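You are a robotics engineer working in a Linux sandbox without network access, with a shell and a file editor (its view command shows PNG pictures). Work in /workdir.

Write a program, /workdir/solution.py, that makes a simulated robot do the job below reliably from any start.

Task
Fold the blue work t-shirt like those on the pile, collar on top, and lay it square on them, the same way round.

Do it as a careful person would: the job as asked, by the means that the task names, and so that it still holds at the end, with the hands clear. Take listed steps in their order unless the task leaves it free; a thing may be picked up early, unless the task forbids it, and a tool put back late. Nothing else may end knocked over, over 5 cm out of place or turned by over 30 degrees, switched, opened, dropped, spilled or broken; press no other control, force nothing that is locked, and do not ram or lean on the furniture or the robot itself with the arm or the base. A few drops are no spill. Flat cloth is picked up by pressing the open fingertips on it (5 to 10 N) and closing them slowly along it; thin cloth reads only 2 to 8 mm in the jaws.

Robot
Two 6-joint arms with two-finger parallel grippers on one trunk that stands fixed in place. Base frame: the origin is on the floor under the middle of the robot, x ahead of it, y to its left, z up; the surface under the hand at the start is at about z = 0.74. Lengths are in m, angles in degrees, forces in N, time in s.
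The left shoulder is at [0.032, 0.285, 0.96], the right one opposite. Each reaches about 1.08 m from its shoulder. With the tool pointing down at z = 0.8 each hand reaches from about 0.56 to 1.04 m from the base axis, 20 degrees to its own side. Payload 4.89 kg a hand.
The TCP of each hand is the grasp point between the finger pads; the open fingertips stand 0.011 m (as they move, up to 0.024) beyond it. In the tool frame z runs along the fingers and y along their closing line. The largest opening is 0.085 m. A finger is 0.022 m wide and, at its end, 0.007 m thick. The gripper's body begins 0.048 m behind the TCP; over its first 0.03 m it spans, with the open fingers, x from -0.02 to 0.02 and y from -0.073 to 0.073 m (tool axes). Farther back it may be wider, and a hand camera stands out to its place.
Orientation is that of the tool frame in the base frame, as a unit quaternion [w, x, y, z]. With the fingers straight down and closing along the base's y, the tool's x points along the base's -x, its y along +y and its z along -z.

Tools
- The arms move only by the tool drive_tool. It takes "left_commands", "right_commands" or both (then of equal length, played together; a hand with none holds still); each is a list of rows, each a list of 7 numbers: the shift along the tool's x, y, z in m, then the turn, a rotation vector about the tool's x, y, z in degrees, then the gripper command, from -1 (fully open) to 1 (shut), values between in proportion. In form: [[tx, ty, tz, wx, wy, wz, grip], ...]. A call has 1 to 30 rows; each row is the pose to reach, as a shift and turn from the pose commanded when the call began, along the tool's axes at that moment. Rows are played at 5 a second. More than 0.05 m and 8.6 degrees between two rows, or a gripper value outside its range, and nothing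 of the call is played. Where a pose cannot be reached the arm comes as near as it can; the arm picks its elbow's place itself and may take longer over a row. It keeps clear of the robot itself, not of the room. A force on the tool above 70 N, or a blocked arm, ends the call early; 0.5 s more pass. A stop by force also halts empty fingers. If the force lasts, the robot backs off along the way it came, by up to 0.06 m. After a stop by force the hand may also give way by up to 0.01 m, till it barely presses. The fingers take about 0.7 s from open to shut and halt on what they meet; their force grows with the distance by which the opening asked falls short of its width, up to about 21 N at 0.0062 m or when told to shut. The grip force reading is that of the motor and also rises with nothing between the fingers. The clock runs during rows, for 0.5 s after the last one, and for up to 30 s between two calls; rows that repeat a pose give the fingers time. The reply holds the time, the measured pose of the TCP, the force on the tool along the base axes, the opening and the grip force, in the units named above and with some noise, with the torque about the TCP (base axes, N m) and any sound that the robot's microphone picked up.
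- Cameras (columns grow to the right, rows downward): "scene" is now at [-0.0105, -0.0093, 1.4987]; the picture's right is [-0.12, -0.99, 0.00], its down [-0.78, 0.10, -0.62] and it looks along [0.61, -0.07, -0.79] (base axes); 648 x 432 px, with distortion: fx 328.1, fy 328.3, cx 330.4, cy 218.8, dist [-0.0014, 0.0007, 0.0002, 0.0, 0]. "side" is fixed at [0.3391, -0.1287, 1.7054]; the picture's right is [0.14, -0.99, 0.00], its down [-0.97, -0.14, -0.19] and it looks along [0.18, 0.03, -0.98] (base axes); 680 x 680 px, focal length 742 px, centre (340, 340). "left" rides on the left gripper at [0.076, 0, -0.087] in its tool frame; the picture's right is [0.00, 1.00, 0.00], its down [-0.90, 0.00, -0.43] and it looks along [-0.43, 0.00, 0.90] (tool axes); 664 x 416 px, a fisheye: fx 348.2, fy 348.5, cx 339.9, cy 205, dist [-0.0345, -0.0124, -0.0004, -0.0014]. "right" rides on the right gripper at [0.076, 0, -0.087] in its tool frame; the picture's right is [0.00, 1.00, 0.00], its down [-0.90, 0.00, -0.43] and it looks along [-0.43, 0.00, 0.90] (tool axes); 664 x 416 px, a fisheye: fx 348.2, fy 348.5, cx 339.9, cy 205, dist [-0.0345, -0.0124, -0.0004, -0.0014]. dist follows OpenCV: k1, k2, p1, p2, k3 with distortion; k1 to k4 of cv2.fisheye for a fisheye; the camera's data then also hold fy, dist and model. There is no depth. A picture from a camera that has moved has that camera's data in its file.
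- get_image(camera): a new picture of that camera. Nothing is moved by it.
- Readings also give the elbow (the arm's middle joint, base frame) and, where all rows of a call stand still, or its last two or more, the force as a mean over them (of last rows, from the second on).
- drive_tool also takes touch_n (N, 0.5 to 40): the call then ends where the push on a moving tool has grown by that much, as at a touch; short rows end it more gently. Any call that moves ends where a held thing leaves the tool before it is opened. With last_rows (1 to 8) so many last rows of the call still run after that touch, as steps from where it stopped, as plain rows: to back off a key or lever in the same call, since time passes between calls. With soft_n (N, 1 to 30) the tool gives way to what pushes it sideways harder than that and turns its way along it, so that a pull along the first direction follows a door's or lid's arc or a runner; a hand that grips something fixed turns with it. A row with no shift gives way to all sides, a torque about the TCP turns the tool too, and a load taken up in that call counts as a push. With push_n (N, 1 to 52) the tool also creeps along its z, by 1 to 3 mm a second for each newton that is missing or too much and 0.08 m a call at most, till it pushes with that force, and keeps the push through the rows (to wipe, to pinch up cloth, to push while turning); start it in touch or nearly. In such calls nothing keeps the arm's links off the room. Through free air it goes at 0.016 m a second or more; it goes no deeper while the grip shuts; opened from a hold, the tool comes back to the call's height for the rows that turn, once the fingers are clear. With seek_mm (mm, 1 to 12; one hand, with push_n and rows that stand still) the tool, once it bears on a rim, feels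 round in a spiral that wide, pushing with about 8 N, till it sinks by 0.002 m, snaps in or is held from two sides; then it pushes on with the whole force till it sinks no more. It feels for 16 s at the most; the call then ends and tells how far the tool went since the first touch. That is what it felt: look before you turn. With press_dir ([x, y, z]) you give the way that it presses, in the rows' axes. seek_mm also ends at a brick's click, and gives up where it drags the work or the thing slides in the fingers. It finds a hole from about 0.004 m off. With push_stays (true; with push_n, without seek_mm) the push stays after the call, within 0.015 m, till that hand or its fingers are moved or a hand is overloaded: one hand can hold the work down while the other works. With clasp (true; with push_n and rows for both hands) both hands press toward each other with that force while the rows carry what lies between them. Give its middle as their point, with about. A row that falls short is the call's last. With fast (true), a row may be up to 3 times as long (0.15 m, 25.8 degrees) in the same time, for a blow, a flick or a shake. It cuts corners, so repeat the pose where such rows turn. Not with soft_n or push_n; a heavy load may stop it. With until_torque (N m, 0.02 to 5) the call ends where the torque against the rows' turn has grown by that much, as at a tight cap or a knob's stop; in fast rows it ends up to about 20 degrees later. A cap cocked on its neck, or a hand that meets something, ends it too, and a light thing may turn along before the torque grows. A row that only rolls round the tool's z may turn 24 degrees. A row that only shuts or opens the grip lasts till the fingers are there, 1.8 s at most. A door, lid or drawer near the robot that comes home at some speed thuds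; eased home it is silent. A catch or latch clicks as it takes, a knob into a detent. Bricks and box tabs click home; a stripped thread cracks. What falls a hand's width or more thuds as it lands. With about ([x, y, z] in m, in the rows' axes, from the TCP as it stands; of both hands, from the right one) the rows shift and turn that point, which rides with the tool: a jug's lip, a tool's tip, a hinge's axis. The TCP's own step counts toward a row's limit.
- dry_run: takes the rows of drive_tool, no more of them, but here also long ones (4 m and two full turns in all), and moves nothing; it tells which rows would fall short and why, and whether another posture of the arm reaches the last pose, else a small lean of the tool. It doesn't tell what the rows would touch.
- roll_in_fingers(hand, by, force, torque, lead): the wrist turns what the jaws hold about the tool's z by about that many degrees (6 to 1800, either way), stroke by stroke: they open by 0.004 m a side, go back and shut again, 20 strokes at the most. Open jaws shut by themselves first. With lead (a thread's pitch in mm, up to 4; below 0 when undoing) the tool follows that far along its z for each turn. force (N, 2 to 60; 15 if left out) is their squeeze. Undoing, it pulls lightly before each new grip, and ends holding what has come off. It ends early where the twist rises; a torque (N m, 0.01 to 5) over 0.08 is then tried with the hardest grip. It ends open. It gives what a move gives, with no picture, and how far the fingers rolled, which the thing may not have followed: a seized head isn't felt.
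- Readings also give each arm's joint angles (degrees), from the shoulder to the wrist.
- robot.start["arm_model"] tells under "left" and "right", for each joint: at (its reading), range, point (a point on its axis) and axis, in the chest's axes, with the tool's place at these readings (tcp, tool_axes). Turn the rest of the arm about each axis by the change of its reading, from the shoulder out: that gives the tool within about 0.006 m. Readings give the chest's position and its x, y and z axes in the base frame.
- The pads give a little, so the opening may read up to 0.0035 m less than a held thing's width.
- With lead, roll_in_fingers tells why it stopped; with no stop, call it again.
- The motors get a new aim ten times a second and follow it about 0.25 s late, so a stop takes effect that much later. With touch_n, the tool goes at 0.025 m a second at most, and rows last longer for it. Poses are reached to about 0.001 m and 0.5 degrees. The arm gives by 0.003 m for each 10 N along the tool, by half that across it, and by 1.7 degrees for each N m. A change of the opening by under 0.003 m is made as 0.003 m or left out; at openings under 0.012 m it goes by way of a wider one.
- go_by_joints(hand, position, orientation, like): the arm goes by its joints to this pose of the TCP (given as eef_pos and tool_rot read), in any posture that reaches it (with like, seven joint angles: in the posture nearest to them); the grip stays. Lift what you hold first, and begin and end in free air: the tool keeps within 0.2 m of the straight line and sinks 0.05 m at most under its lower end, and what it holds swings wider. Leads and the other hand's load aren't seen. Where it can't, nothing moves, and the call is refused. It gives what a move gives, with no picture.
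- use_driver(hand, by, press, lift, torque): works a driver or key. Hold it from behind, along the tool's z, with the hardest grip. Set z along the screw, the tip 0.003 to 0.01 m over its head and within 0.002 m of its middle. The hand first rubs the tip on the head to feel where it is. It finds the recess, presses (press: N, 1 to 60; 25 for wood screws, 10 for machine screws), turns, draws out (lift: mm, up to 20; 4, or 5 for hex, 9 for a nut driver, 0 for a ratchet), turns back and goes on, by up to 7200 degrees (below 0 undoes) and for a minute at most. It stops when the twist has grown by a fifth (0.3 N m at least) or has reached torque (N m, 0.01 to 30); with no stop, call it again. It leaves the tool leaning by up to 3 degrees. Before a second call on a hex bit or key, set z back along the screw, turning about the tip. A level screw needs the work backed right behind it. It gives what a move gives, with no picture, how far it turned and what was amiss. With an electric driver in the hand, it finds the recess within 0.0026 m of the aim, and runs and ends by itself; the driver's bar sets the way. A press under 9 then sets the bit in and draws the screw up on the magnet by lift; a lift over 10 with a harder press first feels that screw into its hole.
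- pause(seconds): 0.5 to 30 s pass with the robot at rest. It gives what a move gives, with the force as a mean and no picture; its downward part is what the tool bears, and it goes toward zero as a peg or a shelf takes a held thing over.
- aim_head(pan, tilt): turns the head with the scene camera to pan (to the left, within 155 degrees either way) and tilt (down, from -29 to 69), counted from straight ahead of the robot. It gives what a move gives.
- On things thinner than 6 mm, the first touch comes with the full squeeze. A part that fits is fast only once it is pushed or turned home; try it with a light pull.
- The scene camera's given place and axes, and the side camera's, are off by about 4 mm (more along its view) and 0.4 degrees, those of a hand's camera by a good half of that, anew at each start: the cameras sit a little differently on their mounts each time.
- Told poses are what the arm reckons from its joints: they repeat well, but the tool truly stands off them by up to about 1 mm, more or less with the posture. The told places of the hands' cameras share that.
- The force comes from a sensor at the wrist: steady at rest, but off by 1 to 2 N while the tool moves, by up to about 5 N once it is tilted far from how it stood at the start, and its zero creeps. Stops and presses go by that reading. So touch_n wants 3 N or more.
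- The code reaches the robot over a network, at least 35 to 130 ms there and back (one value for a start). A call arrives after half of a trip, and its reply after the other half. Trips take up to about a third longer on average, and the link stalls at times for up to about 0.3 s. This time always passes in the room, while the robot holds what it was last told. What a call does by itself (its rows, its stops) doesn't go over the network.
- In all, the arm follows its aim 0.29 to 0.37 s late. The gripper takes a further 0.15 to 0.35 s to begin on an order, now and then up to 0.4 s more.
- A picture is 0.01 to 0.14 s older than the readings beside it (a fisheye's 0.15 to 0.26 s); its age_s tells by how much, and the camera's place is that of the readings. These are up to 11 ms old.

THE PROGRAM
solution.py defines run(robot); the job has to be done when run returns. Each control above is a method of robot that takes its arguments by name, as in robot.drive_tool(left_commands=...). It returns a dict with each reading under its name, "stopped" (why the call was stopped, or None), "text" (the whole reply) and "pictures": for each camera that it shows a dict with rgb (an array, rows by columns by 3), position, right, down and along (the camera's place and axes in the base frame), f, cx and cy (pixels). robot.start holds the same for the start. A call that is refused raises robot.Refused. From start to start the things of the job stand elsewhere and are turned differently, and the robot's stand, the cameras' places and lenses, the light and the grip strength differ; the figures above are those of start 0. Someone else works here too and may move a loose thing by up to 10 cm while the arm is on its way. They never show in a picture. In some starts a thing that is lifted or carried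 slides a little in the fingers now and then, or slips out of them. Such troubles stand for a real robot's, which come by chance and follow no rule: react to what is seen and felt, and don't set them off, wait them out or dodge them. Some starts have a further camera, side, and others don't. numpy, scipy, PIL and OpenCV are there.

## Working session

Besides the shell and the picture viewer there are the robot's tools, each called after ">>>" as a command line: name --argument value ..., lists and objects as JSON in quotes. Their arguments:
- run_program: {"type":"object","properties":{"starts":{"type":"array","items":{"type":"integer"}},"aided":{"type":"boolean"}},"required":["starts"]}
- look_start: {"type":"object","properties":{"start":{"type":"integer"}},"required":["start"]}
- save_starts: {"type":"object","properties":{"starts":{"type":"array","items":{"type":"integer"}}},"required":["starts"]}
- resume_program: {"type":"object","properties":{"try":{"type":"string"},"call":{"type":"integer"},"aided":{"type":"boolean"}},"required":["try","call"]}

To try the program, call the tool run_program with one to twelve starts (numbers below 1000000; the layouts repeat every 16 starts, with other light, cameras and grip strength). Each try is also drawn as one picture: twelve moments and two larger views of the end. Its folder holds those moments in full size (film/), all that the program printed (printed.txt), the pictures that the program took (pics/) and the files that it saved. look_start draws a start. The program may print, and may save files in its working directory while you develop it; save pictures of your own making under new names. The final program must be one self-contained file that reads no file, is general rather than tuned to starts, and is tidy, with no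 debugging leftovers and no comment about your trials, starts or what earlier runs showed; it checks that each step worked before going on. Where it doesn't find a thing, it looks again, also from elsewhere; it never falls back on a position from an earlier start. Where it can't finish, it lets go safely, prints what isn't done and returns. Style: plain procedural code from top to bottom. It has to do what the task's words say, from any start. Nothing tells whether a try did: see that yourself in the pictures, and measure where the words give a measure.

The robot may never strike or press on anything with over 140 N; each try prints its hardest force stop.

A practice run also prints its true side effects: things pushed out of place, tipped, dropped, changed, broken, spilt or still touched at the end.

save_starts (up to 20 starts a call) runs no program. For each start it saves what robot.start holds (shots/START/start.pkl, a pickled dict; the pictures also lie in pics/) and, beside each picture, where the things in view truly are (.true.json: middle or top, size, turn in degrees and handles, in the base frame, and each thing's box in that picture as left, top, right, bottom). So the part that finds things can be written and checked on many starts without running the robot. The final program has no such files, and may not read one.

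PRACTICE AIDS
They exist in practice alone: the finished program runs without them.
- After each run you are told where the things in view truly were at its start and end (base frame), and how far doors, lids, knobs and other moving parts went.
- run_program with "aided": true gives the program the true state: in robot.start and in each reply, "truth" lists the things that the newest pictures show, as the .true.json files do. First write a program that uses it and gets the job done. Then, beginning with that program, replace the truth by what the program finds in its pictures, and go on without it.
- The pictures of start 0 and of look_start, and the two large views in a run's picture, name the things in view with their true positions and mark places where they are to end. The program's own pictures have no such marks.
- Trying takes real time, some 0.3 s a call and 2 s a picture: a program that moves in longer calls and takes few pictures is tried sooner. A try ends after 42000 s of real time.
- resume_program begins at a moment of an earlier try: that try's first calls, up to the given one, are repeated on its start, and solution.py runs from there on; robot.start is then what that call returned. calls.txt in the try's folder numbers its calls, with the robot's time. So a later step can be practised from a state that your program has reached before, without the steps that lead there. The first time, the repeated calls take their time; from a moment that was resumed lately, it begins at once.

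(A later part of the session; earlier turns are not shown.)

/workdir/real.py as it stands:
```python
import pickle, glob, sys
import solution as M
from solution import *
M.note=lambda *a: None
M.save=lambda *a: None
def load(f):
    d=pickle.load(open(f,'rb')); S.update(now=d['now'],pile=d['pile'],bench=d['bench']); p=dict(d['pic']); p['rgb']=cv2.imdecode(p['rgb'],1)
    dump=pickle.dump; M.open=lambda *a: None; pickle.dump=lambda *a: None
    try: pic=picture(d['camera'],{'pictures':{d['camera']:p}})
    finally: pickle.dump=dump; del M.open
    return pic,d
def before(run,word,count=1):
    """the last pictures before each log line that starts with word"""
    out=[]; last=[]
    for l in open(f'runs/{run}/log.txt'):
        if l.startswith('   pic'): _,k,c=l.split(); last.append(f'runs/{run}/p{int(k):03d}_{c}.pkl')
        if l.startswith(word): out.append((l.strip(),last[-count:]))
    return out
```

```bash
cd /workdir && export OMP_NUM_THREADS=1 OPENBLAS_NUM_THREADS=1; cat t44.py; (python3 t44.py 035 81 83 84 85 86 87 88 89 91 92 93 94 > /tmp/t44.txt &  python3 t45.py 035 81 83 84 85 86 87 88 89 91 92 93 94 > /tmp/t45.txt; wait); cat /tmp/t44.txt /tmp/t45.txt; head -20 runs/035_start84/calls.txt; cat runs/035_start84/pics/$(ls runs/035_start84/pics | grep json | sed -n 10p); ls runs/035_start84 | grep -v '^[dp][0-9]'
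```

```text
# t44.py RUN STARTS : half widths of strip (about the collar's middle) and stack
import sys
from real import *
run=sys.argv[1]; rows_=[]
f=lambda a:' '.join('%4.0f'%(1000*x) for x in a)
for k in sys.argv[2:]:
  r=f'{run}_start{k}'; tops=before(r,'top view')[1::2]
  for i,(l,fs) in enumerate(before(r,'strip',2)):
    fit=np.array(eval(l[6:l.index(']')+1])); A,B=load(fs[0])[0],load(fs[1]); tr=B[1]['truth']; B=B[0]; ax=heading(fit[2]); lw=leftward(ax)
    neck=(np.array(tr['neck'][:2])-fit[:2])@lw if tr else 0
    def half(al,s):
        e=edge_scan(A if al<0.3 else B,placed_row([.03*s,al-.02],[.03*s,al+.02],fit),s*lw)
        return abs(np.median((e-fit[:2])@lw)-neck) if len(e) else np.nan
    als=(.07,.15,.24,.4,.62)
    far=[half(a,1) for a in als]; near=[half(a,-1) for a in als]
    if i>=len(tops): print(k,i,'far',f(far),'near',f(near)); continue
    pic,d=load(tops[i][1][0]); P=S['pile']; lp=leftward(heading(P[2]))
    def side(al,s):
        e=edge_scan(pic,placed_row([.03*s,al-.02],[.03*s,al+.02],P),s*lp,PILE_TOP+.01); return abs(np.median((e-P[:2])@lp))
    L=[side(a,1) for a in (.11,.04,-.05,-.14)]; R=[side(a,-1) for a in (.11,.04,-.05,-.14)]
    nk=(np.array(d['truth']['neck'][:2])-P[:2])@lp if tr else 0
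    print(k,i,'far',f(far),'near',f(near),'| L',f(L),'R',f(R),'neck',f([nk]),'| W',f(np.add(L,R)),'| gain',f([L[0]-nk-far[0],R[0]+nk-near[0],L[1]+R[1]-far[1]-near[1]]))
    rows_.append(far+near+L+R+[nk])
m=np.nanmean(rows_,0); s=np.nanstd(rows_,0)
for v in (m,s): print('    ','far',f(v[:5]),'near',f(v[5:10]),'| L',f(v[10:14]),'R',f(v[14:18]),'neck',f(v[18:]))
81 0 far  123  123  119  nan  119 near  158  156  152  nan  150 | L  132  136  132  136 R  nan  153  145  137 neck   -2 | W  nan  289  277  273 | gain   11  nan   10
83 0 far  145  144  141  nan  136 near  134  137  137  134  126 | L  125  135  131  131 R  nan  162  158  153 neck  -49 | W  nan  298  289  284 | gain   29  nan   17
83 1 far  119  126  123  nan  121 near  146  150  150  nan  142 | L  136  136  132  132 R  nan  161  158  155 neck  -12 | W  nan  297  290  287 | gain   29  nan   21
84 0 far  134  133  131  nan  132 near  135  136  135  nan  132 | L  133  142  138  137 R  nan  161  148  136 neck  -29 | W  nan  303  286  273 | gain   29  nan   34
84 1 far  128  129  125  nan  122 near  149  146  145  nan  139 | L  nan  153  144  139 R  nan  145  135  133 neck   20 | W  nan  298  279  272 | gain  nan  nan   23
85 0 far  133  131  126  nan  130 near  137  140  143  nan  134 | L  140  134  130  134 R  nan  150  142  137 neck  -21 | W  nan  284  272  271 | gain   27  nan   13
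85 1 far  127  126  121  nan  125 near  145  147  149  nan  145 | L  nan  142  131  135 R  nan  148  142  131 neck   -1 | W  nan  290  273  266 | gain  nan  nan   16
86 0 far  126  123  121  117  118 near  159  160  157  nan  152 | L  nan  144  140  143 R  nan  143  136  130 neck   -1 | W  nan  286  276  273 | gain  nan  nan    4
87 0 far  132  138  138  nan  135 near  138  134  130  135  134 | L  nan  150  139  132 R  nan  148  138  132 neck  -15 | W  nan  298  278  264 | gain  nan  nan   25
88 0 far  133  133  127  130  129 near  143  145  147  nan  139 | L  nan  151  140  132 R  nan  152  145  137 neck   -9 | W  nan  303  285  269 | gain  nan  nan   26
88 1 far  153  153  144  144  153 near  125  121  126  nan  123 | L  132  135  133  135 R  nan  153  145  133 neck  -36 | W  nan  288  278  268 | gain   15  nan   14
89 0 far  128  130  128  nan  126 near  143  142  142  nan  135 | L  nan  152  142  135 R  nan  145  139  132 neck   12 | W  nan  297  280  267 | gain  nan  nan   25
89 1 far  124  127  126  nan  126 near  141  140  141  nan  138 | L  nan  144  137  134 R  nan  141  136  136 neck   -7 | W  nan  285  273  270 | gain  nan  nan   18
91 0 far  132  133  128  126  129 near  148  144  140  nan  143 | L  143  140  137  135 R  nan  153  140  128 neck   -1 | W  nan  294  277  263 | gain   12  nan   17
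91 1 far  134  135  133  nan  130 near  147  143  138  nan  141 | L  nan  144  140  142 R  nan  139  130  128 neck    4 | W  nan  283  270  269 | gain  nan  nan    5
92 0 far  126  129  126  130  131 near  136  136  136  nan  136 | L  135  138  132  130 R  nan  145  140  135 neck    1 | W  nan  283  272  265 | gain    7  nan   18
93 0 far  117  121  118  116  121 near  153  152  150  nan  148 | L  nan  151  140  135 R  nan  154  139  129 neck    3 | W  nan  306  279  264 | gain  nan  nan   33
93 1 far  136  138  137  nan  139 near  137  134  130  125  138 | L  nan  146  137  134 R  nan  155  143  129 neck   11 | W  nan  301  280  263 | gain  nan  nan   29
94 0 far  138  137  132  nan  133 near  141  137  137  nan  132 | L  nan  152  142  136 R  nan  150  142  130 neck   -2 | W  nan  302  284  266 | gain  nan  nan   27
94 1 far  130  132  130  128  129 near  134  138  136  nan  136 | L  134  136  131  129 R  136  148  145  142 neck  -12 | W  270  284  276  271 | gain   16  -10   14
     far  131  132  129  127  129 near  142  142  141  131  138 | L  134  143  136  135 R  136  150  142  135 neck   -7
     far    8    7    7    9    8 near    8    9    8    4    7 | L    5    6    4    3 R    0    6    7    7 neck   16
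81 0  291.5  293.0   19.5    3.0   -4.0   15.6    6.6    6.6 -180.2  -63.0  225.0  174.4    6.0   -1.0    0.9
83 0  276.0  286.0   23.5   -2.0  -11.0   -5.5    6.0    6.0 -178.4  -84.0  177.0  150.8  -24.0  -48.0    5.6
83 1  266.5  283.0    6.0   17.0  -22.0   16.9    6.8    6.5 -173.9  -84.0  176.0  163.2  -11.0   -9.0   -3.2
84 0  300.0  306.0   49.0    8.0    3.0   -5.4    5.9    5.9 -173.9  -65.0  200.0  177.0   -6.0  -33.0    8.9
84 1  293.0  296.0   14.5   10.0    5.0    3.3    6.7    5.9 -169.1  -72.0  189.0  174.2   24.0   25.0   -5.2
85 0  296.0  299.0   20.5    4.0    7.0   -8.7    6.0    7.6 -175.0  -70.0  195.0  170.6   -6.0  -23.0    3.4
85 1  295.0  298.0   15.5   16.0    9.0   -2.2    6.7    6.5 -176.4  -87.0  179.0  164.4    3.0   -2.0    1.1
86 0  293.0  296.0   22.5   12.0   -5.0   16.7    8.1    6.9 -175.7  -74.0  192.0  168.3   12.0   -1.0    3.4
87 0  296.5  296.0   19.0   11.0  -12.0    1.4    5.9    6.7 -171.7  -50.0  217.0  184.3   -1.0   -5.0   -1.6
88 0  300.5  304.0   21.0    1.0   -1.0    2.5    6.5    6.8 -180.1  -79.0  187.0  169.5   -4.0  -10.0    2.8
88 1  285.0  294.0   14.5    2.0    6.0  -22.2    6.1    7.6 -167.3  -57.0  224.0  174.3    3.0  -12.0    1.4
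89 0  295.0  301.0   26.0   10.0    6.0    2.9    6.9    7.3 -173.8  -71.0  197.0  176.5   10.0   20.0   -2.1
89 1  294.0  298.0   37.0   12.0   -1.0    4.4    5.3    8.3 -174.8  -52.0  213.0  177.5    4.0   -5.0    2.2
91 0  300.0  300.0   18.5   24.0    1.0   -0.2    7.3    4.4 -170.2  -60.0  207.0  180.9   19.0    3.0    5.1
91 1  296.0  298.0   18.5   14.0    7.0   -6.4    6.4    5.9 -173.4  -66.0  202.0  169.5   16.0    7.0    1.1
92 0  291.5  290.0    6.0   13.0   -7.0   -0.4    6.8    6.8 -180.8  -75.0  212.0  159.9   13.0    7.0   -0.0
93 0  308.5  311.0   38.0   27.0    1.0    9.8    6.5    7.6 -178.8  -68.0  198.0  181.4   24.0    9.0    4.6
93 1  300.0  305.0   47.0    8.0   -2.0   -3.6    6.5    4.3 -173.5  -74.0  183.0  180.3    6.0   23.0  -10.8
94 0  298.5  301.0   37.5   -3.0   -7.0   -1.5    5.9    8.0 -187.3  -89.0  177.0  158.8    1.0   -4.0    2.3
94 1  292.0  297.0   28.5   -6.0   -8.0    3.5    6.6    6.6 -170.8  -64.0  202.0  183.8   -9.0  -10.0   -0.1
     sh-g   neck-g neck-hem skew  fskew  neckx  wl     wr     near   letter collar neck   lx     cx     lang
mean  293.4  297.6   24.1    9.0   -1.7    1.1    6.5    6.6 -175.3  -70.2  197.6  172.0    4.0   -3.4    1.0
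sd      8.9    6.4   11.7    8.3    7.7    9.0    0.6    1.0    4.6   10.7   15.0    8.8   11.9   17.2    4.1
[[-0.14 -0.07 -0.16  0.18  0.24 -0.27  0.1  -0.35  1.    0.56  0.31  0.56
   0.13  0.14 -0.25]
 [ 0.26  0.17  0.11  0.15  0.18 -0.13 -0.25  0.05  0.56  1.    0.86  0.76
   0.25  0.08  0.08]
 [ 0.18  0.01 -0.13  0.06  0.17 -0.13 -0.14  0.17  0.31  0.86  1.    0.52
   0.29  0.08  0.14]
 [ 0.53  0.55  0.35  0.24  0.25  0.06 -0.01 -0.15  0.56  0.76  0.52  1.
   0.38  0.39 -0.18]
 [ 0.55  0.41 -0.05  0.63  0.47  0.16  0.41 -0.1   0.13  0.25  0.29  0.38
   1.    0.81 -0.18]
 [ 0.37  0.29 -0.06  0.43  0.25  0.26  0.4  -0.16  0.14  0.08  0.08  0.39
   0.81  1.   -0.67]
 [ 0.14  0.13  0.12  0.02  0.14 -0.11 -0.13  0.28 -0.25  0.08  0.14 -0.18
  -0.18 -0.67  1.  ]]
1 2.2 s drive_tool
2 3.4 s aim_head
3 3.4 s get_image
4 5.2 s aim_head
5 5.2 s get_image
6 5.3 s get_image
7 7.6 s aim_head
8 7.6 s get_image
9 10.2 s drive_tool
10 10.2 s get_image
11 12.1 s drive_tool
12 12.2 s get_image
13 14.7 s drive_tool
14 16.7 s drive_tool
15 20.0 s drive_tool
16 20.9 s drive_tool
17 22.2 s aim_head
18 22.3 s get_image
19 25.2 s drive_tool
20 26.6 s aim_head
{"position": [0.5348, 0.1316, 0.9699], "right": [0.4181, 0.9084, -0.0022], "down": [0.821, -0.3768, 0.429], "along": [0.389, -0.1811, -0.9033], "f": 348.2, "cx": 339.9, "cy": 205.0, "fy": 348.5, "dist": [-0.0345, -0.0124, -0.0004, -0.0014], "model": "fisheye", "age_s": 0.197}calls.txt
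film
film.png
log.txt
pics
printed.txt
solution.py
numpy/_core/fromnumeric.py:3860: RuntimeWarning: Mean of empty slice.
  return _methods._mean(a, axis=axis, dtype=dtype,
numpy/_core/_methods.py:144: RuntimeWarning: invalid value encountered in scalar divide
  ret = ret.dtype.type(ret / rcount)
```

```bash
cd /workdir && cat > t48.py <<'E'
import glob,re,sys,numpy as np
out=[]
for d in sorted(glob.glob('runs/03[1245]_start*')):
    L=open(d+'/log.txt').read().split('\n'); tr=None
    for i,l in enumerate(L):
        if l.startswith('t='):
            t=float(l[2:].split()[0]); P=[np.array([float(x) for x in m.split()]) for m in re.findall(r'\| [lr] \[([^\]]+)\]',l)]
        if l.startswith('   truth'):
            m=re.findall(r'\[\[.*\]\]',l)
            tr=np.array(eval(m[0])) if m else None
        if l.startswith('hanging') and tr is not None:
            dep,w=float(l.split()[1]),float(l.split()[3])
            if 0.3<w<0.56 and dep>0.55:
                dd=min(([np.linalg.norm(P[0]-tr[a]),np.linalg.norm(P[1]-tr[b])] for a,b in ((0,1),(1,0))),key=sum)
                nxt=[x for x in L[i+1:] if x.startswith(('hanging','side','no shoulder','hem?'))][:4]
                ns=[x.split()[0]+(' '+x[x.index('faults')+6:x.index('face')] if x.startswith('side') else ' '+' '.join(x.split()[1:4])) for x in nxt]
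                out.append((round(max(dd),2),d[5:],round(t),dep,w,np.round(dd,2).tolist(),ns[:3]))
for o in sorted(out): print(*o)
E
python3 t48.py; grep -h -A3 '^slack' runs/03[45]_start*/log.txt | grep '^t=' | grep -o 'w=[0-9.]*' | paste - - | sort | uniq -c | head -30
```

```text
0.02 031_start48 88 0.628 0.476 [0.02, 0.02] ['hanging 0.516 101 0.653', 'side  [0.297, -0.497, 0.342, 0.004, 0.64] ', 'hanging 0.56 0 0.644']
0.02 031_start49 275 0.608 0.469 [0.02, 0.02] ['hem? 0.359 0.012 0.043', 'hanging 0.484 41 0.632', 'side  [1.311, -1.412, 0.903, -0.422, 2.08] ']
0.02 031_start55 84 0.608 0.462 [0.02, 0.02] ['hanging 0.512 0 0.628', 'side  [0.0, -1.08, 0.299, 0.051, 0.72] ', 'hanging 0.524 58 0.646']
0.02 031_start63 127 0.628 0.479 [0.02, 0.02] ['hem? 0.501 0.014 0.091', 'hanging 0.524 0 0.615', 'side  [0.0, -0.248, 0.112, 0.284, 0.76] ']
0.02 032_start48 82 0.62 0.479 [0.02, 0.02] ['hanging 0.516 69 0.65', 'side  [0.623, -0.144, 0.19, 0.166, 0.8] ', 'hanging 0.476 0 0.664']
0.02 034_start68 94 0.608 0.468 [0.02, 0.02] ['hanging 0.516 59 0.64', 'side  [0.583, 0.149, 0.091, 0.084, 0.64] ', 'hanging 0.472 0 0.658']
0.02 034_start79 277 0.644 0.461 [0.02, 0.02] ['hem? 0.471 0.008 0.085', 'hanging 0.508 88 0.631', 'side  [0.462, 0.154, 0.087, 0.184, 0.84] ']
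0.02 035_start83 348 0.636 0.481 [0.02, 0.02] ['hanging 0.516 0 0.627', 'side  [0.481, -0.424, 0.39, -0.221, 0.68] ', 'hanging 0.568 0 0.637']
0.02 035_start84 83 0.624 0.486 [0.02, 0.02] ['hanging 0.532 0 0.631', 'side  [0.808, -0.422, 0.241, -0.154, 0.64] ', 'hanging 0.452 0 0.629']
0.02 035_start87 309 0.612 0.472 [0.02, 0.02] ['hanging 0.536 0 0.611', 'side  [0.0, -1.109, 0.313, 0.155, 2.64] ', 'hanging 0.528 0 0.655']
0.02 035_start88 496 0.608 0.473 [0.02, 0.02] ['hanging 0.5 0 0.639', 'side  [0.447, -0.433, 0.369, -0.099, 1.04] ', 'hanging 0.444 0 0.628']
0.02 035_start89 109 0.608 0.471 [0.02, 0.02] ['hanging 0.516 0 0.614', 'side  [0.0, -0.266, 0.22, -0.072, 0.6] ', 'hanging 0.452 0 0.644']
0.02 035_start92 435 0.648 0.477 [0.02, 0.02] ['hanging 0.536 0 0.611', 'side  [0.0, -0.168, 0.071, 0.354, 1.48] ', 'hanging 0.524 0 0.646']
0.03 031_start48 227 0.656 0.46 [0.02, 0.03] ['hanging 0.5 74 0.647', 'side  [1.154, -0.861, 0.536, -0.171, 0.44] ', 'hanging 0.508 0 0.614']
0.03 031_start51 152 0.612 0.475 [0.03, 0.02] ['hanging 0.5 66 0.649', 'side  [0.437, -0.497, 0.607, -0.135, 0.28] ', 'hanging 0.456 0 0.621']
0.03 031_start51 392 0.628 0.443 [0.03, 0.03] ['hanging 0.48 60 0.62', 'side  [0.278, -1.092, 0.865, -0.139, 0.64] ', 'hanging 0.52 0 0.626']
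0.03 031_start52 84 0.628 0.455 [0.02, 0.03] ['hanging 0.48 0 0.64', 'side  [0.0, -1.008, 0.403, 0.198, 1.04] ', 'hanging 0.528 99 0.638']
0.03 031_start53 106 0.64 0.469 [0.02, 0.03] ['hem? 0.459 0.012 0.071', 'hanging 0.492 0 0.616', 'side  [0.0, -0.659, 0.307, 0.202, 1.6] ']
0.03 031_start57 147 0.632 0.482 [0.03, 0.03] ['hanging 0.524 0 0.619', 'side  [0.0, -0.36, 0.072, 0.098, 0.68] ', 'hanging 0.524 63 0.663']
0.03 031_start58 330 0.612 0.437 [0.03, 0.02] ['hem? 0.474 0.016 0.084', 'no shoulder [0.475, 0.138]', 'hanging 0.392 0 0.686']
0.03 031_start60 152 0.6 0.478 [0.02, 0.03] ['hanging 0.508 0 0.614', 'side  [0.0, -0.524, 0.115, 0.171, 2.0] ', 'hanging 0.516 80 0.648']
0.03 031_start62 142 0.604 0.473 [0.03, 0.03] ['hanging 0.524 0 0.634', 'side  [0.0, -0.095, 0.204, 0.097, 0.96] ', 'hanging 0.524 116 0.659']
0.03 032_start50 126 0.624 0.481 [0.02, 0.03] ['hanging 0.508 0 0.618', 'side  [0.0, 0.039, 0.103, 0.083, 1.0] ', 'hanging 0.5 38 0.677']
0.03 032_start51 88 0.6 0.472 [0.03, 0.02] ['hanging 0.5 51 0.646', 'side  [1.072, -0.419, 0.278, -0.296, 0.2] ', 'hanging 0.512 0 0.641']
0.03 032_start52 87 0.616 0.483 [0.02, 0.03] ['hanging 0.516 95 0.654', 'side  [0.308, -0.296, 0.426, -0.077, 0.52] ', 'hanging 0.448 0 0.656']
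0.03 032_start54 84 0.632 0.481 [0.02, 0.03] ['hanging 0.516 0 0.648', 'side  [0.0, -0.07, 0.131, 0.298, 1.52] ', 'hanging 0.524 59 0.666']
0.03 032_start55 154 0.592 0.458 [0.03, 0.03] ['hanging 0.52 0 0.616', 'side  [0.0, -0.729, 0.124, 0.258, 1.4] ', 'hanging 0.488 55 0.666']
0.03 032_start56 298 0.64 0.475 [0.02, 0.03] ['hanging 0.488 0 0.625', 'side  [0.0, -0.759, 0.137, 0.034, 0.56] ', 'hanging 0.528 56 0.648']
0.03 032_start57 143 0.624 0.484 [0.02, 0.03] ['hanging 0.528 0 0.637', 'side  [0.0, -0.375, 0.048, 0.143, 1.28] ', 'hanging 0.528 76 0.662']
0.03 032_start60 81 0.62 0.494 [0.02, 0.03] ['hanging 0.516 37 0.644', 'side  [0.0, -0.947, 0.318, -0.25, 1.76] ', 'hanging 0.576 0 0.623']
0.03 032_start61 127 0.644 0.473 [0.03, 0.03] ['hanging 0.504 0 0.615', 'side  [0.0, -0.972, 0.224, 0.119, 1.04] ', 'hanging 0.528 83 0.653']
0.03 032_start62 123 0.624 0.473 [0.03, 0.03] ['hanging 0.512 0 0.615', 'side  [0.0, -0.472, 0.079, 0.175, 1.52] ', 'hanging 0.528 55 0.661']
0.03 034_start64 362 0.636 0.465 [0.03, 0.02] ['hanging 0.516 102 0.615', 'side  [0.708, -0.135, 0.191, -0.193, 1.04] ', 'hanging 0.456 0 0.662']
0.03 034_start65 340 0.704 0.478 [0.03, 0.03] ['hanging 0.512 50 0.636', 'side  [0.988, 0.043, 0.163, -0.086, 0.92] ', 'hanging 0.444 0 0.649']
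0.03 034_start66 125 0.612 0.461 [0.03, 0.03] ['hanging 0.496 0 0.612', 'side  [0.0, -0.315, 0.081, 0.391, 1.08] ', 'hanging 0.532 95 0.65']
0.03 034_start67 86 0.608 0.468 [0.03, 0.03] ['hanging 0.488 60 0.658', 'side  [0.604, -0.161, 0.185, -0.322, 0.6] ', 'hanging 0.436 0 0.662']
0.03 034_start74 293 0.636 0.465 [0.03, 0.03] ['hem? 0.425 0.009 0.071', 'hanging 0.512 93 0.626', 'side  [1.131, -0.511, 0.494, 0.031, 0.32] ']
0.03 034_start75 82 0.656 0.456 [0.02, 0.03] ['hem? 0.46 0.014 0.087', 'hanging 0.536 0 0.613', 'side  [0.0, -0.324, 0.111, 0.408, 1.68] ']
0.03 034_start76 136 0.628 0.48 [0.02, 0.03] ['hanging 0.552 0 0.615', 'side  [0.0, -0.365, 0.063, 0.234, 1.32] ', 'hanging 0.52 42 0.66']
0.03 034_start79 82 0.604 0.47 [0.03, 0.03] ['hem? 0.501 0.015 0.084', 'hanging 0.532 75 0.651', 'side  [0.0, -0.008, 0.098, 0.042, 0.32] ']
0.03 035_start81 211 0.632 0.465 [0.03, 0.01] ['hem? 0.373 0.011 0.042', 'hanging 0.508 0 0.64', 'side  [1.232, -0.543, 0.628, -0.196, 0.24] ']
0.03 035_start81 419 0.624 0.471 [0.03, 0.02] ['hem? 0.433 0.011 0.048', 'hanging 0.508 0 0.628', 'side  [0.417, -0.177, 0.034, -0.098, 0.56] ']
0.03 035_start83 81 0.624 0.483 [0.03, 0.02] ['hanging 0.536 0 0.635', 'side  [0.466, -0.101, 0.061, -0.244, 0.72] ', 'hanging 0.456 0 0.626']
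0.03 035_start85 81 0.628 0.473 [0.03, 0.03] ['hanging 0.52 0 0.612', 'side  [1.042, -0.795, 0.268, -0.064, 0.68] ', 'hanging 0.532 0 0.651']
0.03 035_start85 377 0.612 0.466 [0.03, 0.03] ['hanging 0.528 0 0.614', 'side  [0.0, -0.232, 0.101, -0.001, 0.44] ', 'hanging 0.476 0 0.65']
0.03 035_start86 261 0.624 0.449 [0.02, 0.03] ['hem? 0.416 0.015 0.066', 'hanging 0.384 0 0.675', 'hanging 0.38 0 0.658']
0.03 035_start86 396 0.604 0.447 [0.01, 0.03] ['hem? 0.424 0.022 0.069', 'hanging 0.868 0 0.0', 'hanging 0.444 0 0.838']
0.03 035_start86 490 0.64 0.47 [0.02, 0.03] ['hanging 0.532 0 0.651', 'side  [0.0, -0.194, 0.072, 0.259, 1.0] ', 'hanging 0.792 0 0.0']
0.03 035_start86 610 0.604 0.472 [0.03, 0.02] ['hem? 0.41 0.008 0.057', 'hanging 0.572 0 0.616', 'side  [0.0, -0.209, 0.069, 0.693, 2.48] ']
0.03 035_start88 89 0.652 0.47 [0.02, 0.03] ['hanging 0.512 0 0.618', 'side  [0.576, -0.543, 0.06, -0.037, 0.6] ', 'hanging 0.456 0 0.644']
0.03 035_start91 81 0.692 0.468 [0.03, 0.03] ['hem? 0.392 0.017 0.081', 'hanging 0.48 0 0.627', 'side  [0.0, -0.952, 0.352, 0.155, 0.96] ']
0.03 035_start93 150 0.628 0.481 [0.03, 0.03] ['hanging 0.54 0 0.627', 'side  [0.0, -0.02, 0.082, 0.192, 0.96] ', 'hanging 0.532 0 0.657']
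0.03 035_start94 418 0.624 0.482 [0.03, 0.03] ['hanging 0.54 0 0.653', 'side  [0.0, -0.276, 0.249, -0.049, 1.04] ', 'hanging 0.468 0 0.656']
0.04 034_start70 141 0.596 0.444 [0.04, 0.03] ['hem? 0.481 0.015 0.07', 'hanging 0.496 0 0.61', 'side  [0.0, -1.019, 0.314, 0.64, 2.92] ']
0.04 034_start73 86 0.612 0.476 [0.01, 0.04] ['hanging 0.5 70 0.633', 'side  [0.756, -1.22, 0.542, -0.22, 0.28] ', 'hanging 0.516 0 0.612']
0.04 035_start83 509 0.632 0.477 [0.04, 0.02] ['hanging 0.524 0 0.652', 'side  [0.318, 0.021, 0.021, -0.289, 1.16] ', 'hanging 0.464 0 0.652']
0.04 035_start84 368 0.62 0.483 [0.03, 0.04] ['hanging 0.52 0 0.615', 'side  [0.646, -1.01, 0.515, -0.345, 1.16] ', 'hanging 0.528 0 0.625']
0.04 035_start89 408 0.668 0.473 [0.04, 0.02] ['hem? 0.431 0.012 0.077', 'hanging 0.524 0 0.613', 'side  [0.0, -0.563, 0.138, 0.611, 1.84] ']
0.04 035_start91 403 0.648 0.473 [0.04, 0.02] ['hanging 0.52 0 0.615', 'side  [0.0, -0.415, 0.097, 0.211, 1.28] ', 'hanging 0.54 0 0.663']
0.04 035_start93 417 0.624 0.46 [0.03, 0.04] ['hanging 0.528 0 0.627', 'side  [0.533, -0.356, 0.224, 0.027, 0.36] ', 'hanging 0.464 0 0.656']
0.04 035_start94 85 0.656 0.468 [0.04, 0.03] ['hem? 0.441 0.009 0.076', 'hanging 0.544 0 0.635', 'side  [0.0, -0.303, 0.267, 0.06, 1.16] ']
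0.05 031_start52 245 0.632 0.404 [0.05, 0.03] ['hanging 0.496 0 0.636', 'side  [0.0, -0.874, 0.085, 0.095, 0.68] ', 'hanging 0.524 91 0.641']
0.05 032_start50 288 0.636 0.451 [0.05, 0.03] ['hanging 0.488 0 0.615', 'side  [0.067, -0.806, 0.074, 0.061, 1.84] ', 'hanging 0.512 34 0.653']
0.05 032_start60 222 0.696 0.471 [0.03, 0.05] ['hem? 0.404 0.03 0.095', 'hanging 0.512 0 0.616', 'side  [0.0, -4.385, 0.352, 0.648, 1.6] ']
0.05 034_start71 99 0.704 0.433 [0.05, 0.02] ['hem? 0.326 0.012 0.061', 'hanging 0.444 0 0.614', 'side  [0.566, -0.707, 0.258, 0.639, 1.88] ']
0.05 035_start87 171 0.656 0.448 [0.02, 0.05] ['hanging 0.564 0 0.609', 'side  [0.0, -3.281, 0.341, 1.517, 3.12] ', 'hanging 0.832 0 0.0']
0.05 035_start92 96 0.704 0.468 [0.03, 0.05] ['hem? 0.4 0.014 0.089', 'hanging 0.468 0 0.613', 'side  [0.0, -0.581, 0.845, 0.072, 2.76] ']
0.06 032_start61 272 0.672 0.47 [0.06, 0.03] ['hem? 0.453 0.024 0.114', 'hanging 0.424 94 0.627', 'side  [1.08, -4.487, 2.674, 1.203, 4.68] ']
0.06 035_start86 165 0.648 0.432 [0.06, 0.03] ['hem? 0.405 0.016 0.073', 'hanging 0.484 0 0.615', 'side  [0.0, -1.481, 0.224, 0.15, 1.96] ']
0.07 032_start59 86 0.588 0.426 [0.07, 0.03] ['hem? 0.458 0.014 0.054', 'hanging 0.56 234 0.615', 'side  [0.0, -0.32, 0.024, 0.653, 3.48] ']
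0.07 034_start64 166 0.656 0.449 [0.07, 0.06] ['hem? 0.449 0.014 0.073', 'hanging 0.412 79 0.658', 'hanging 0.372 29 0.729']
0.08 032_start56 115 0.636 0.478 [0.07, 0.08] ['hem? 0.375 0.01 0.065', 'hanging 0.372 0 0.728', 'hanging 0.7 251 0.403']
0.08 035_start92 243 0.636 0.456 [0.08, 0.05] ['hem? 0.377 0.029 0.093', 'hanging 0.38 0 0.655', 'hanging 0.384 0 0.731']
0.09 034_start74 155 0.696 0.406 [0.09, 0.03] ['hem? 0.31 0.019 0.05', 'hanging 0.484 0 0.613', 'side  [0.739, -2.462, 0.775, 0.377, 2.12] ']
0.09 035_start86 330 0.664 0.474 [0.09, 0.04] ['no shoulder [0.505, 0.295]', 'hanging 0.428 0 0.707', 'hanging 0.368 0 0.757']
0.1 031_start58 83 0.584 0.428 [0.1, 0.03] ['hem? 0.401 0.012 0.053', 'hanging 0.552 0 0.613', 'side  [0.0, -2.193, 0.65, 1.239, 3.56] ']
0.1 035_start92 306 0.644 0.458 [0.09, 0.1] ['hanging 0.496 0 0.68', 'hem? 0.485 0.032 0.072', 'hanging 0.652 0 0.45']
0.12 035_start81 80 0.696 0.443 [0.07, 0.12] ['hanging 0.632 0 0.629', 'side  [1.471, -5.71, 0.606, 1.599, 5.12] ', 'hanging 0.76 0 0.0']
0.13 034_start64 102 0.656 0.503 [0.13, 0.13] ['hanging 0.412 0 0.676', 'hanging 0.372 0 0.646', 'hanging 0.656 0 0.449']
0.13 034_start64 228 0.7 0.447 [0.13, 0.11] ['hanging 0.58 0 0.611', 'side  [1.439, -4.783, 0.671, 0.798, 3.04] ', 'hanging 0.824 0 0.0']
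0.48 035_start81 170 0.644 0.435 [0.48, 0.07] ['hanging 0.508 0 0.718', 'hem? 0.333 0.002 0.009', 'hanging 0.632 0 0.465']
0.54 035_start88 449 0.564 0.403 [0.54, 0.12] ['hanging 0.488 0 0.715', 'hem? 0.463 0.006 0.014', 'hanging 0.608 0 0.473']
0.55 031_start62 58 0.556 0.543 [0.49, 0.55] ['hem? 0.368 0.014 0.045', 'hanging 0.636 0 0.552', 'hanging 0.428 37 0.794']
0.55 032_start60 320 0.592 0.559 [0.55, 0.09] []
0.56 032_start57 59 0.568 0.555 [0.5, 0.56] ['hem? 0.355 0.013 0.055', 'hanging 0.672 0 0.572', 'hanging 0.4 42 0.788']
0.56 034_start70 367 0.604 0.487 [0.56, 0.06] ['hanging 0.48 1 0.701', 'hem? 0.427 0.002 0.012']
0.56 035_start87 81 0.568 0.467 [0.47, 0.56] ['hanging 0.548 0 0.607', 'hanging 0.476 0 0.714', 'hem? 0.419 0.091 0.098']
0.59 031_start57 60 0.62 0.486 [0.59, 0.56] ['hanging 0.556 0 0.649', 'hem? 0.328 0.004 0.021', 'hanging 0.528 237 0.646']
0.59 035_start86 588 0.576 0.537 [0.59, 0.55] ['hem? 0.373 0.002 0.004', 'hanging 0.604 0 0.472', 'hem? 0.41 0.008 0.057']
0.6 031_start58 309 0.552 0.543 [0.55, 0.6] ['hem? 0.399 0.002 0.024', 'hanging 0.612 164 0.437', 'hem? 0.474 0.016 0.084']
0.61 031_start48 205 0.56 0.544 [0.61, 0.54] ['hem? 0.464 0.002 0.031', 'hanging 0.656 0 0.46', 'hanging 0.5 74 0.647']
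0.61 031_start51 369 0.576 0.537 [0.61, 0.55] ['hem? 0.447 0.004 0.018', 'hanging 0.628 0 0.443', 'hanging 0.48 60 0.62']
0.61 034_start74 248 0.636 0.54 [0.61, 0.03] ['hanging 0.508 0 0.722', 'hem? 0.374 0.001 0.012', 'hanging 0.636 0 0.465']
0.61 035_start91 60 0.604 0.462 [0.61, 0.56] ['hem? 0.47 0.004 0.018', 'hanging 0.692 0 0.468', 'hem? 0.392 0.017 0.081']
0.62 034_start64 319 0.668 0.524 [0.62, 0.02] ['no shoulder [0.47, 0.079]', 'hanging 0.508 0 0.714', 'hem? 0.455 0.003 0.011']
0.63 031_start52 62 0.644 0.456 [0.63, 0.55] ['hem? 0.443 0.006 0.025', 'hanging 0.628 235 0.455', 'hanging 0.48 0 0.64']
0.63 031_start58 374 0.572 0.445 [0.55, 0.63] ['hem? 0.408 0.012 0.058', 'hanging 0.576 0 0.648', 'hem? 0.32 0.004 0.017']
0.63 034_start75 60 0.6 0.341 [0.63, 0.56] ['hem? 0.464 0.004 0.023', 'hanging 0.656 245 0.456', 'hem? 0.46 0.014 0.087']
0.63 035_start83 468 0.648 0.516 [0.63, 0.03] ['hanging 0.512 0 0.711', 'hem? 0.449 0.003 0.01', 'hanging 0.632 0 0.477']
0.64 031_start51 66 0.568 0.42 [0.64, 0.55] ['hem? 0.408 0.02 0.085', 'hanging 0.464 56 0.697', 'hem? 0.322 0.004 0.027']
0.64 031_start52 224 0.608 0.538 [0.55, 0.64] ['hem? 0.4 0.003 0.022', 'hanging 0.632 276 0.404', 'hanging 0.496 0 0.636']
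0.64 034_start67 66 0.592 0.533 [0.64, 0.54] ['hem? 0.457 0.004 0.014', 'hanging 0.608 0 0.468', 'hanging 0.488 60 0.658']
0.65 031_start58 60 0.576 0.457 [0.65, 0.55] ['hem? 0.328 0.011 0.041', 'hanging 0.584 175 0.428', 'hem? 0.401 0.012 0.053']
0.65 032_start54 62 0.672 0.449 [0.65, 0.54] ['hem? 0.427 0.003 0.009', 'hanging 0.632 172 0.481', 'hanging 0.516 0 0.648']
0.65 035_start87 266 0.68 0.541 [0.65, 0.04] ['hanging 0.512 0 0.704', 'hem? 0.464 0.002 0.012', 'hanging 0.612 0 0.472']
0.66 032_start56 72 0.696 0.302 [0.54, 0.66] ['hanging 0.412 0 0.761', 'hanging 0.636 174 0.478', 'hem? 0.375 0.01 0.065']
0.66 032_start56 160 0.7 0.403 [0.66, 0.55] ['hem? 0.369 0.002 0.06', 'hanging 0.6 0 0.645', 'side  [2.418, -2.819, 2.826, -0.958, 2.96] ']
0.66 034_start79 255 0.632 0.332 [0.59, 0.66] ['hem? 0.402 0.002 0.029', 'hanging 0.644 0 0.461', 'hem? 0.471 0.008 0.085']
0.67 032_start56 255 0.668 0.555 [0.67, 0.03] ['hanging 0.492 0 0.711', 'hem? 0.457 0.008 0.016', 'hanging 0.64 210 0.475']
0.67 034_start64 60 0.62 0.446 [0.55, 0.67] ['hem? 0.338 0.013 0.069', 'hanging 0.484 0 0.686', 'hem? 0.382 0.044 0.1']
0.67 034_start74 64 0.612 0.453 [0.67, 0.54] ['hem? 0.343 0.004 0.018', 'hanging 0.772 0 0.0', 'hanging 0.424 0 0.751']
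0.67 035_start93 61 0.584 0.46 [0.67, 0.49] ['hanging 0.576 0 0.597', 'hanging 0.476 0 0.707', 'hem? 0.338 0.002 0.013']
0.68 031_start60 63 0.592 0.469 [0.68, 0.52] ['hanging 0.512 0 0.682', 'hem? 0.326 0.003 0.021', 'hanging 0.552 228 0.632']
0.68 035_start92 349 0.652 0.45 [0.56, 0.68] ['hem? 0.331 0.002 0.02', 'hanging 0.44 0 0.794', 'hanging 0.696 0 0.56']
0.69 035_start81 377 0.612 0.552 [0.69, 0.01] ['hanging 0.516 0 0.708', 'hem? 0.345 0.002 0.01', 'hanging 0.624 0 0.471']
0.73 032_start50 58 0.704 0.525 [0.73, 0.03] ['no shoulder [0.502, 0.156]', 'hanging 0.408 59 0.825', 'hanging 0.504 0 0.727']
0.73 034_start76 65 0.676 0.537 [0.73, 0.03] ['hanging 0.4 49 0.795', 'hanging 0.496 0 0.709', 'hem? 0.46 0.002 0.01']
0.74 034_start66 62 0.616 0.534 [0.74, 0.03] ['hanging 0.38 47 0.803', 'hanging 0.516 0 0.634', 'hem? 0.458 0.003 0.011']
0.75 031_start63 61 0.608 0.556 [0.75, 0.03] ['hanging 0.4 53 0.822', 'hanging 0.496 0 0.726', 'hem? 0.466 0.002 0.01']
0.75 032_start61 62 0.608 0.554 [0.75, 0.03] ['hanging 0.392 52 0.799', 'hanging 0.536 0 0.631', 'hem? 0.467 0.003 0.014']
0.76 031_start62 80 0.636 0.552 [0.05, 0.76] ['hanging 0.428 37 0.794', 'hanging 0.528 0 0.702', 'hem? 0.466 0.003 0.011']
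      1 w=0.0012	w=0.0027
      1 w=0.0016	w=0.0032
      1 w=0.0019	w=0.0041
      1 w=0.0022	w=0.003
      1 w=0.0022	w=0.0044
      1 w=0.0023	w=0.0023
      1 w=0.0023	w=0.0026
      1 w=0.0023	w=0.0029
      1 w=0.0023	w=0.004
      1 w=0.0024	w=0.0027
      2 w=0.0024	w=0.0032
      1 w=0.0024	w=0.0035
      2 w=0.0025	w=0.0029
      1 w=0.0025	w=0.0031
      1 w=0.0025	w=0.0036
      1 w=0.0025	w=0.004
      1 w=0.0028	w=0.0028
      1 w=0.0029	w=0.0024
      1 w=0.0029	w=0.0029
      1 w=0.0029	w=0.0031
      1 w=0.0029	w=0.0036
      1 w=0.003	w=0.003
      2 w=0.0032	w=0.0029
      1 w=0.0032	w=0.0032
      1 w=0.0032	w=0.004
      1 w=0.0033	w=0.0036
      1 w=0.0036	w=0.0032
      1 w=0.0036	w=0.0048
      1 w=0.0039	w=0.0033
      1 w=0.004	w=0.004
```

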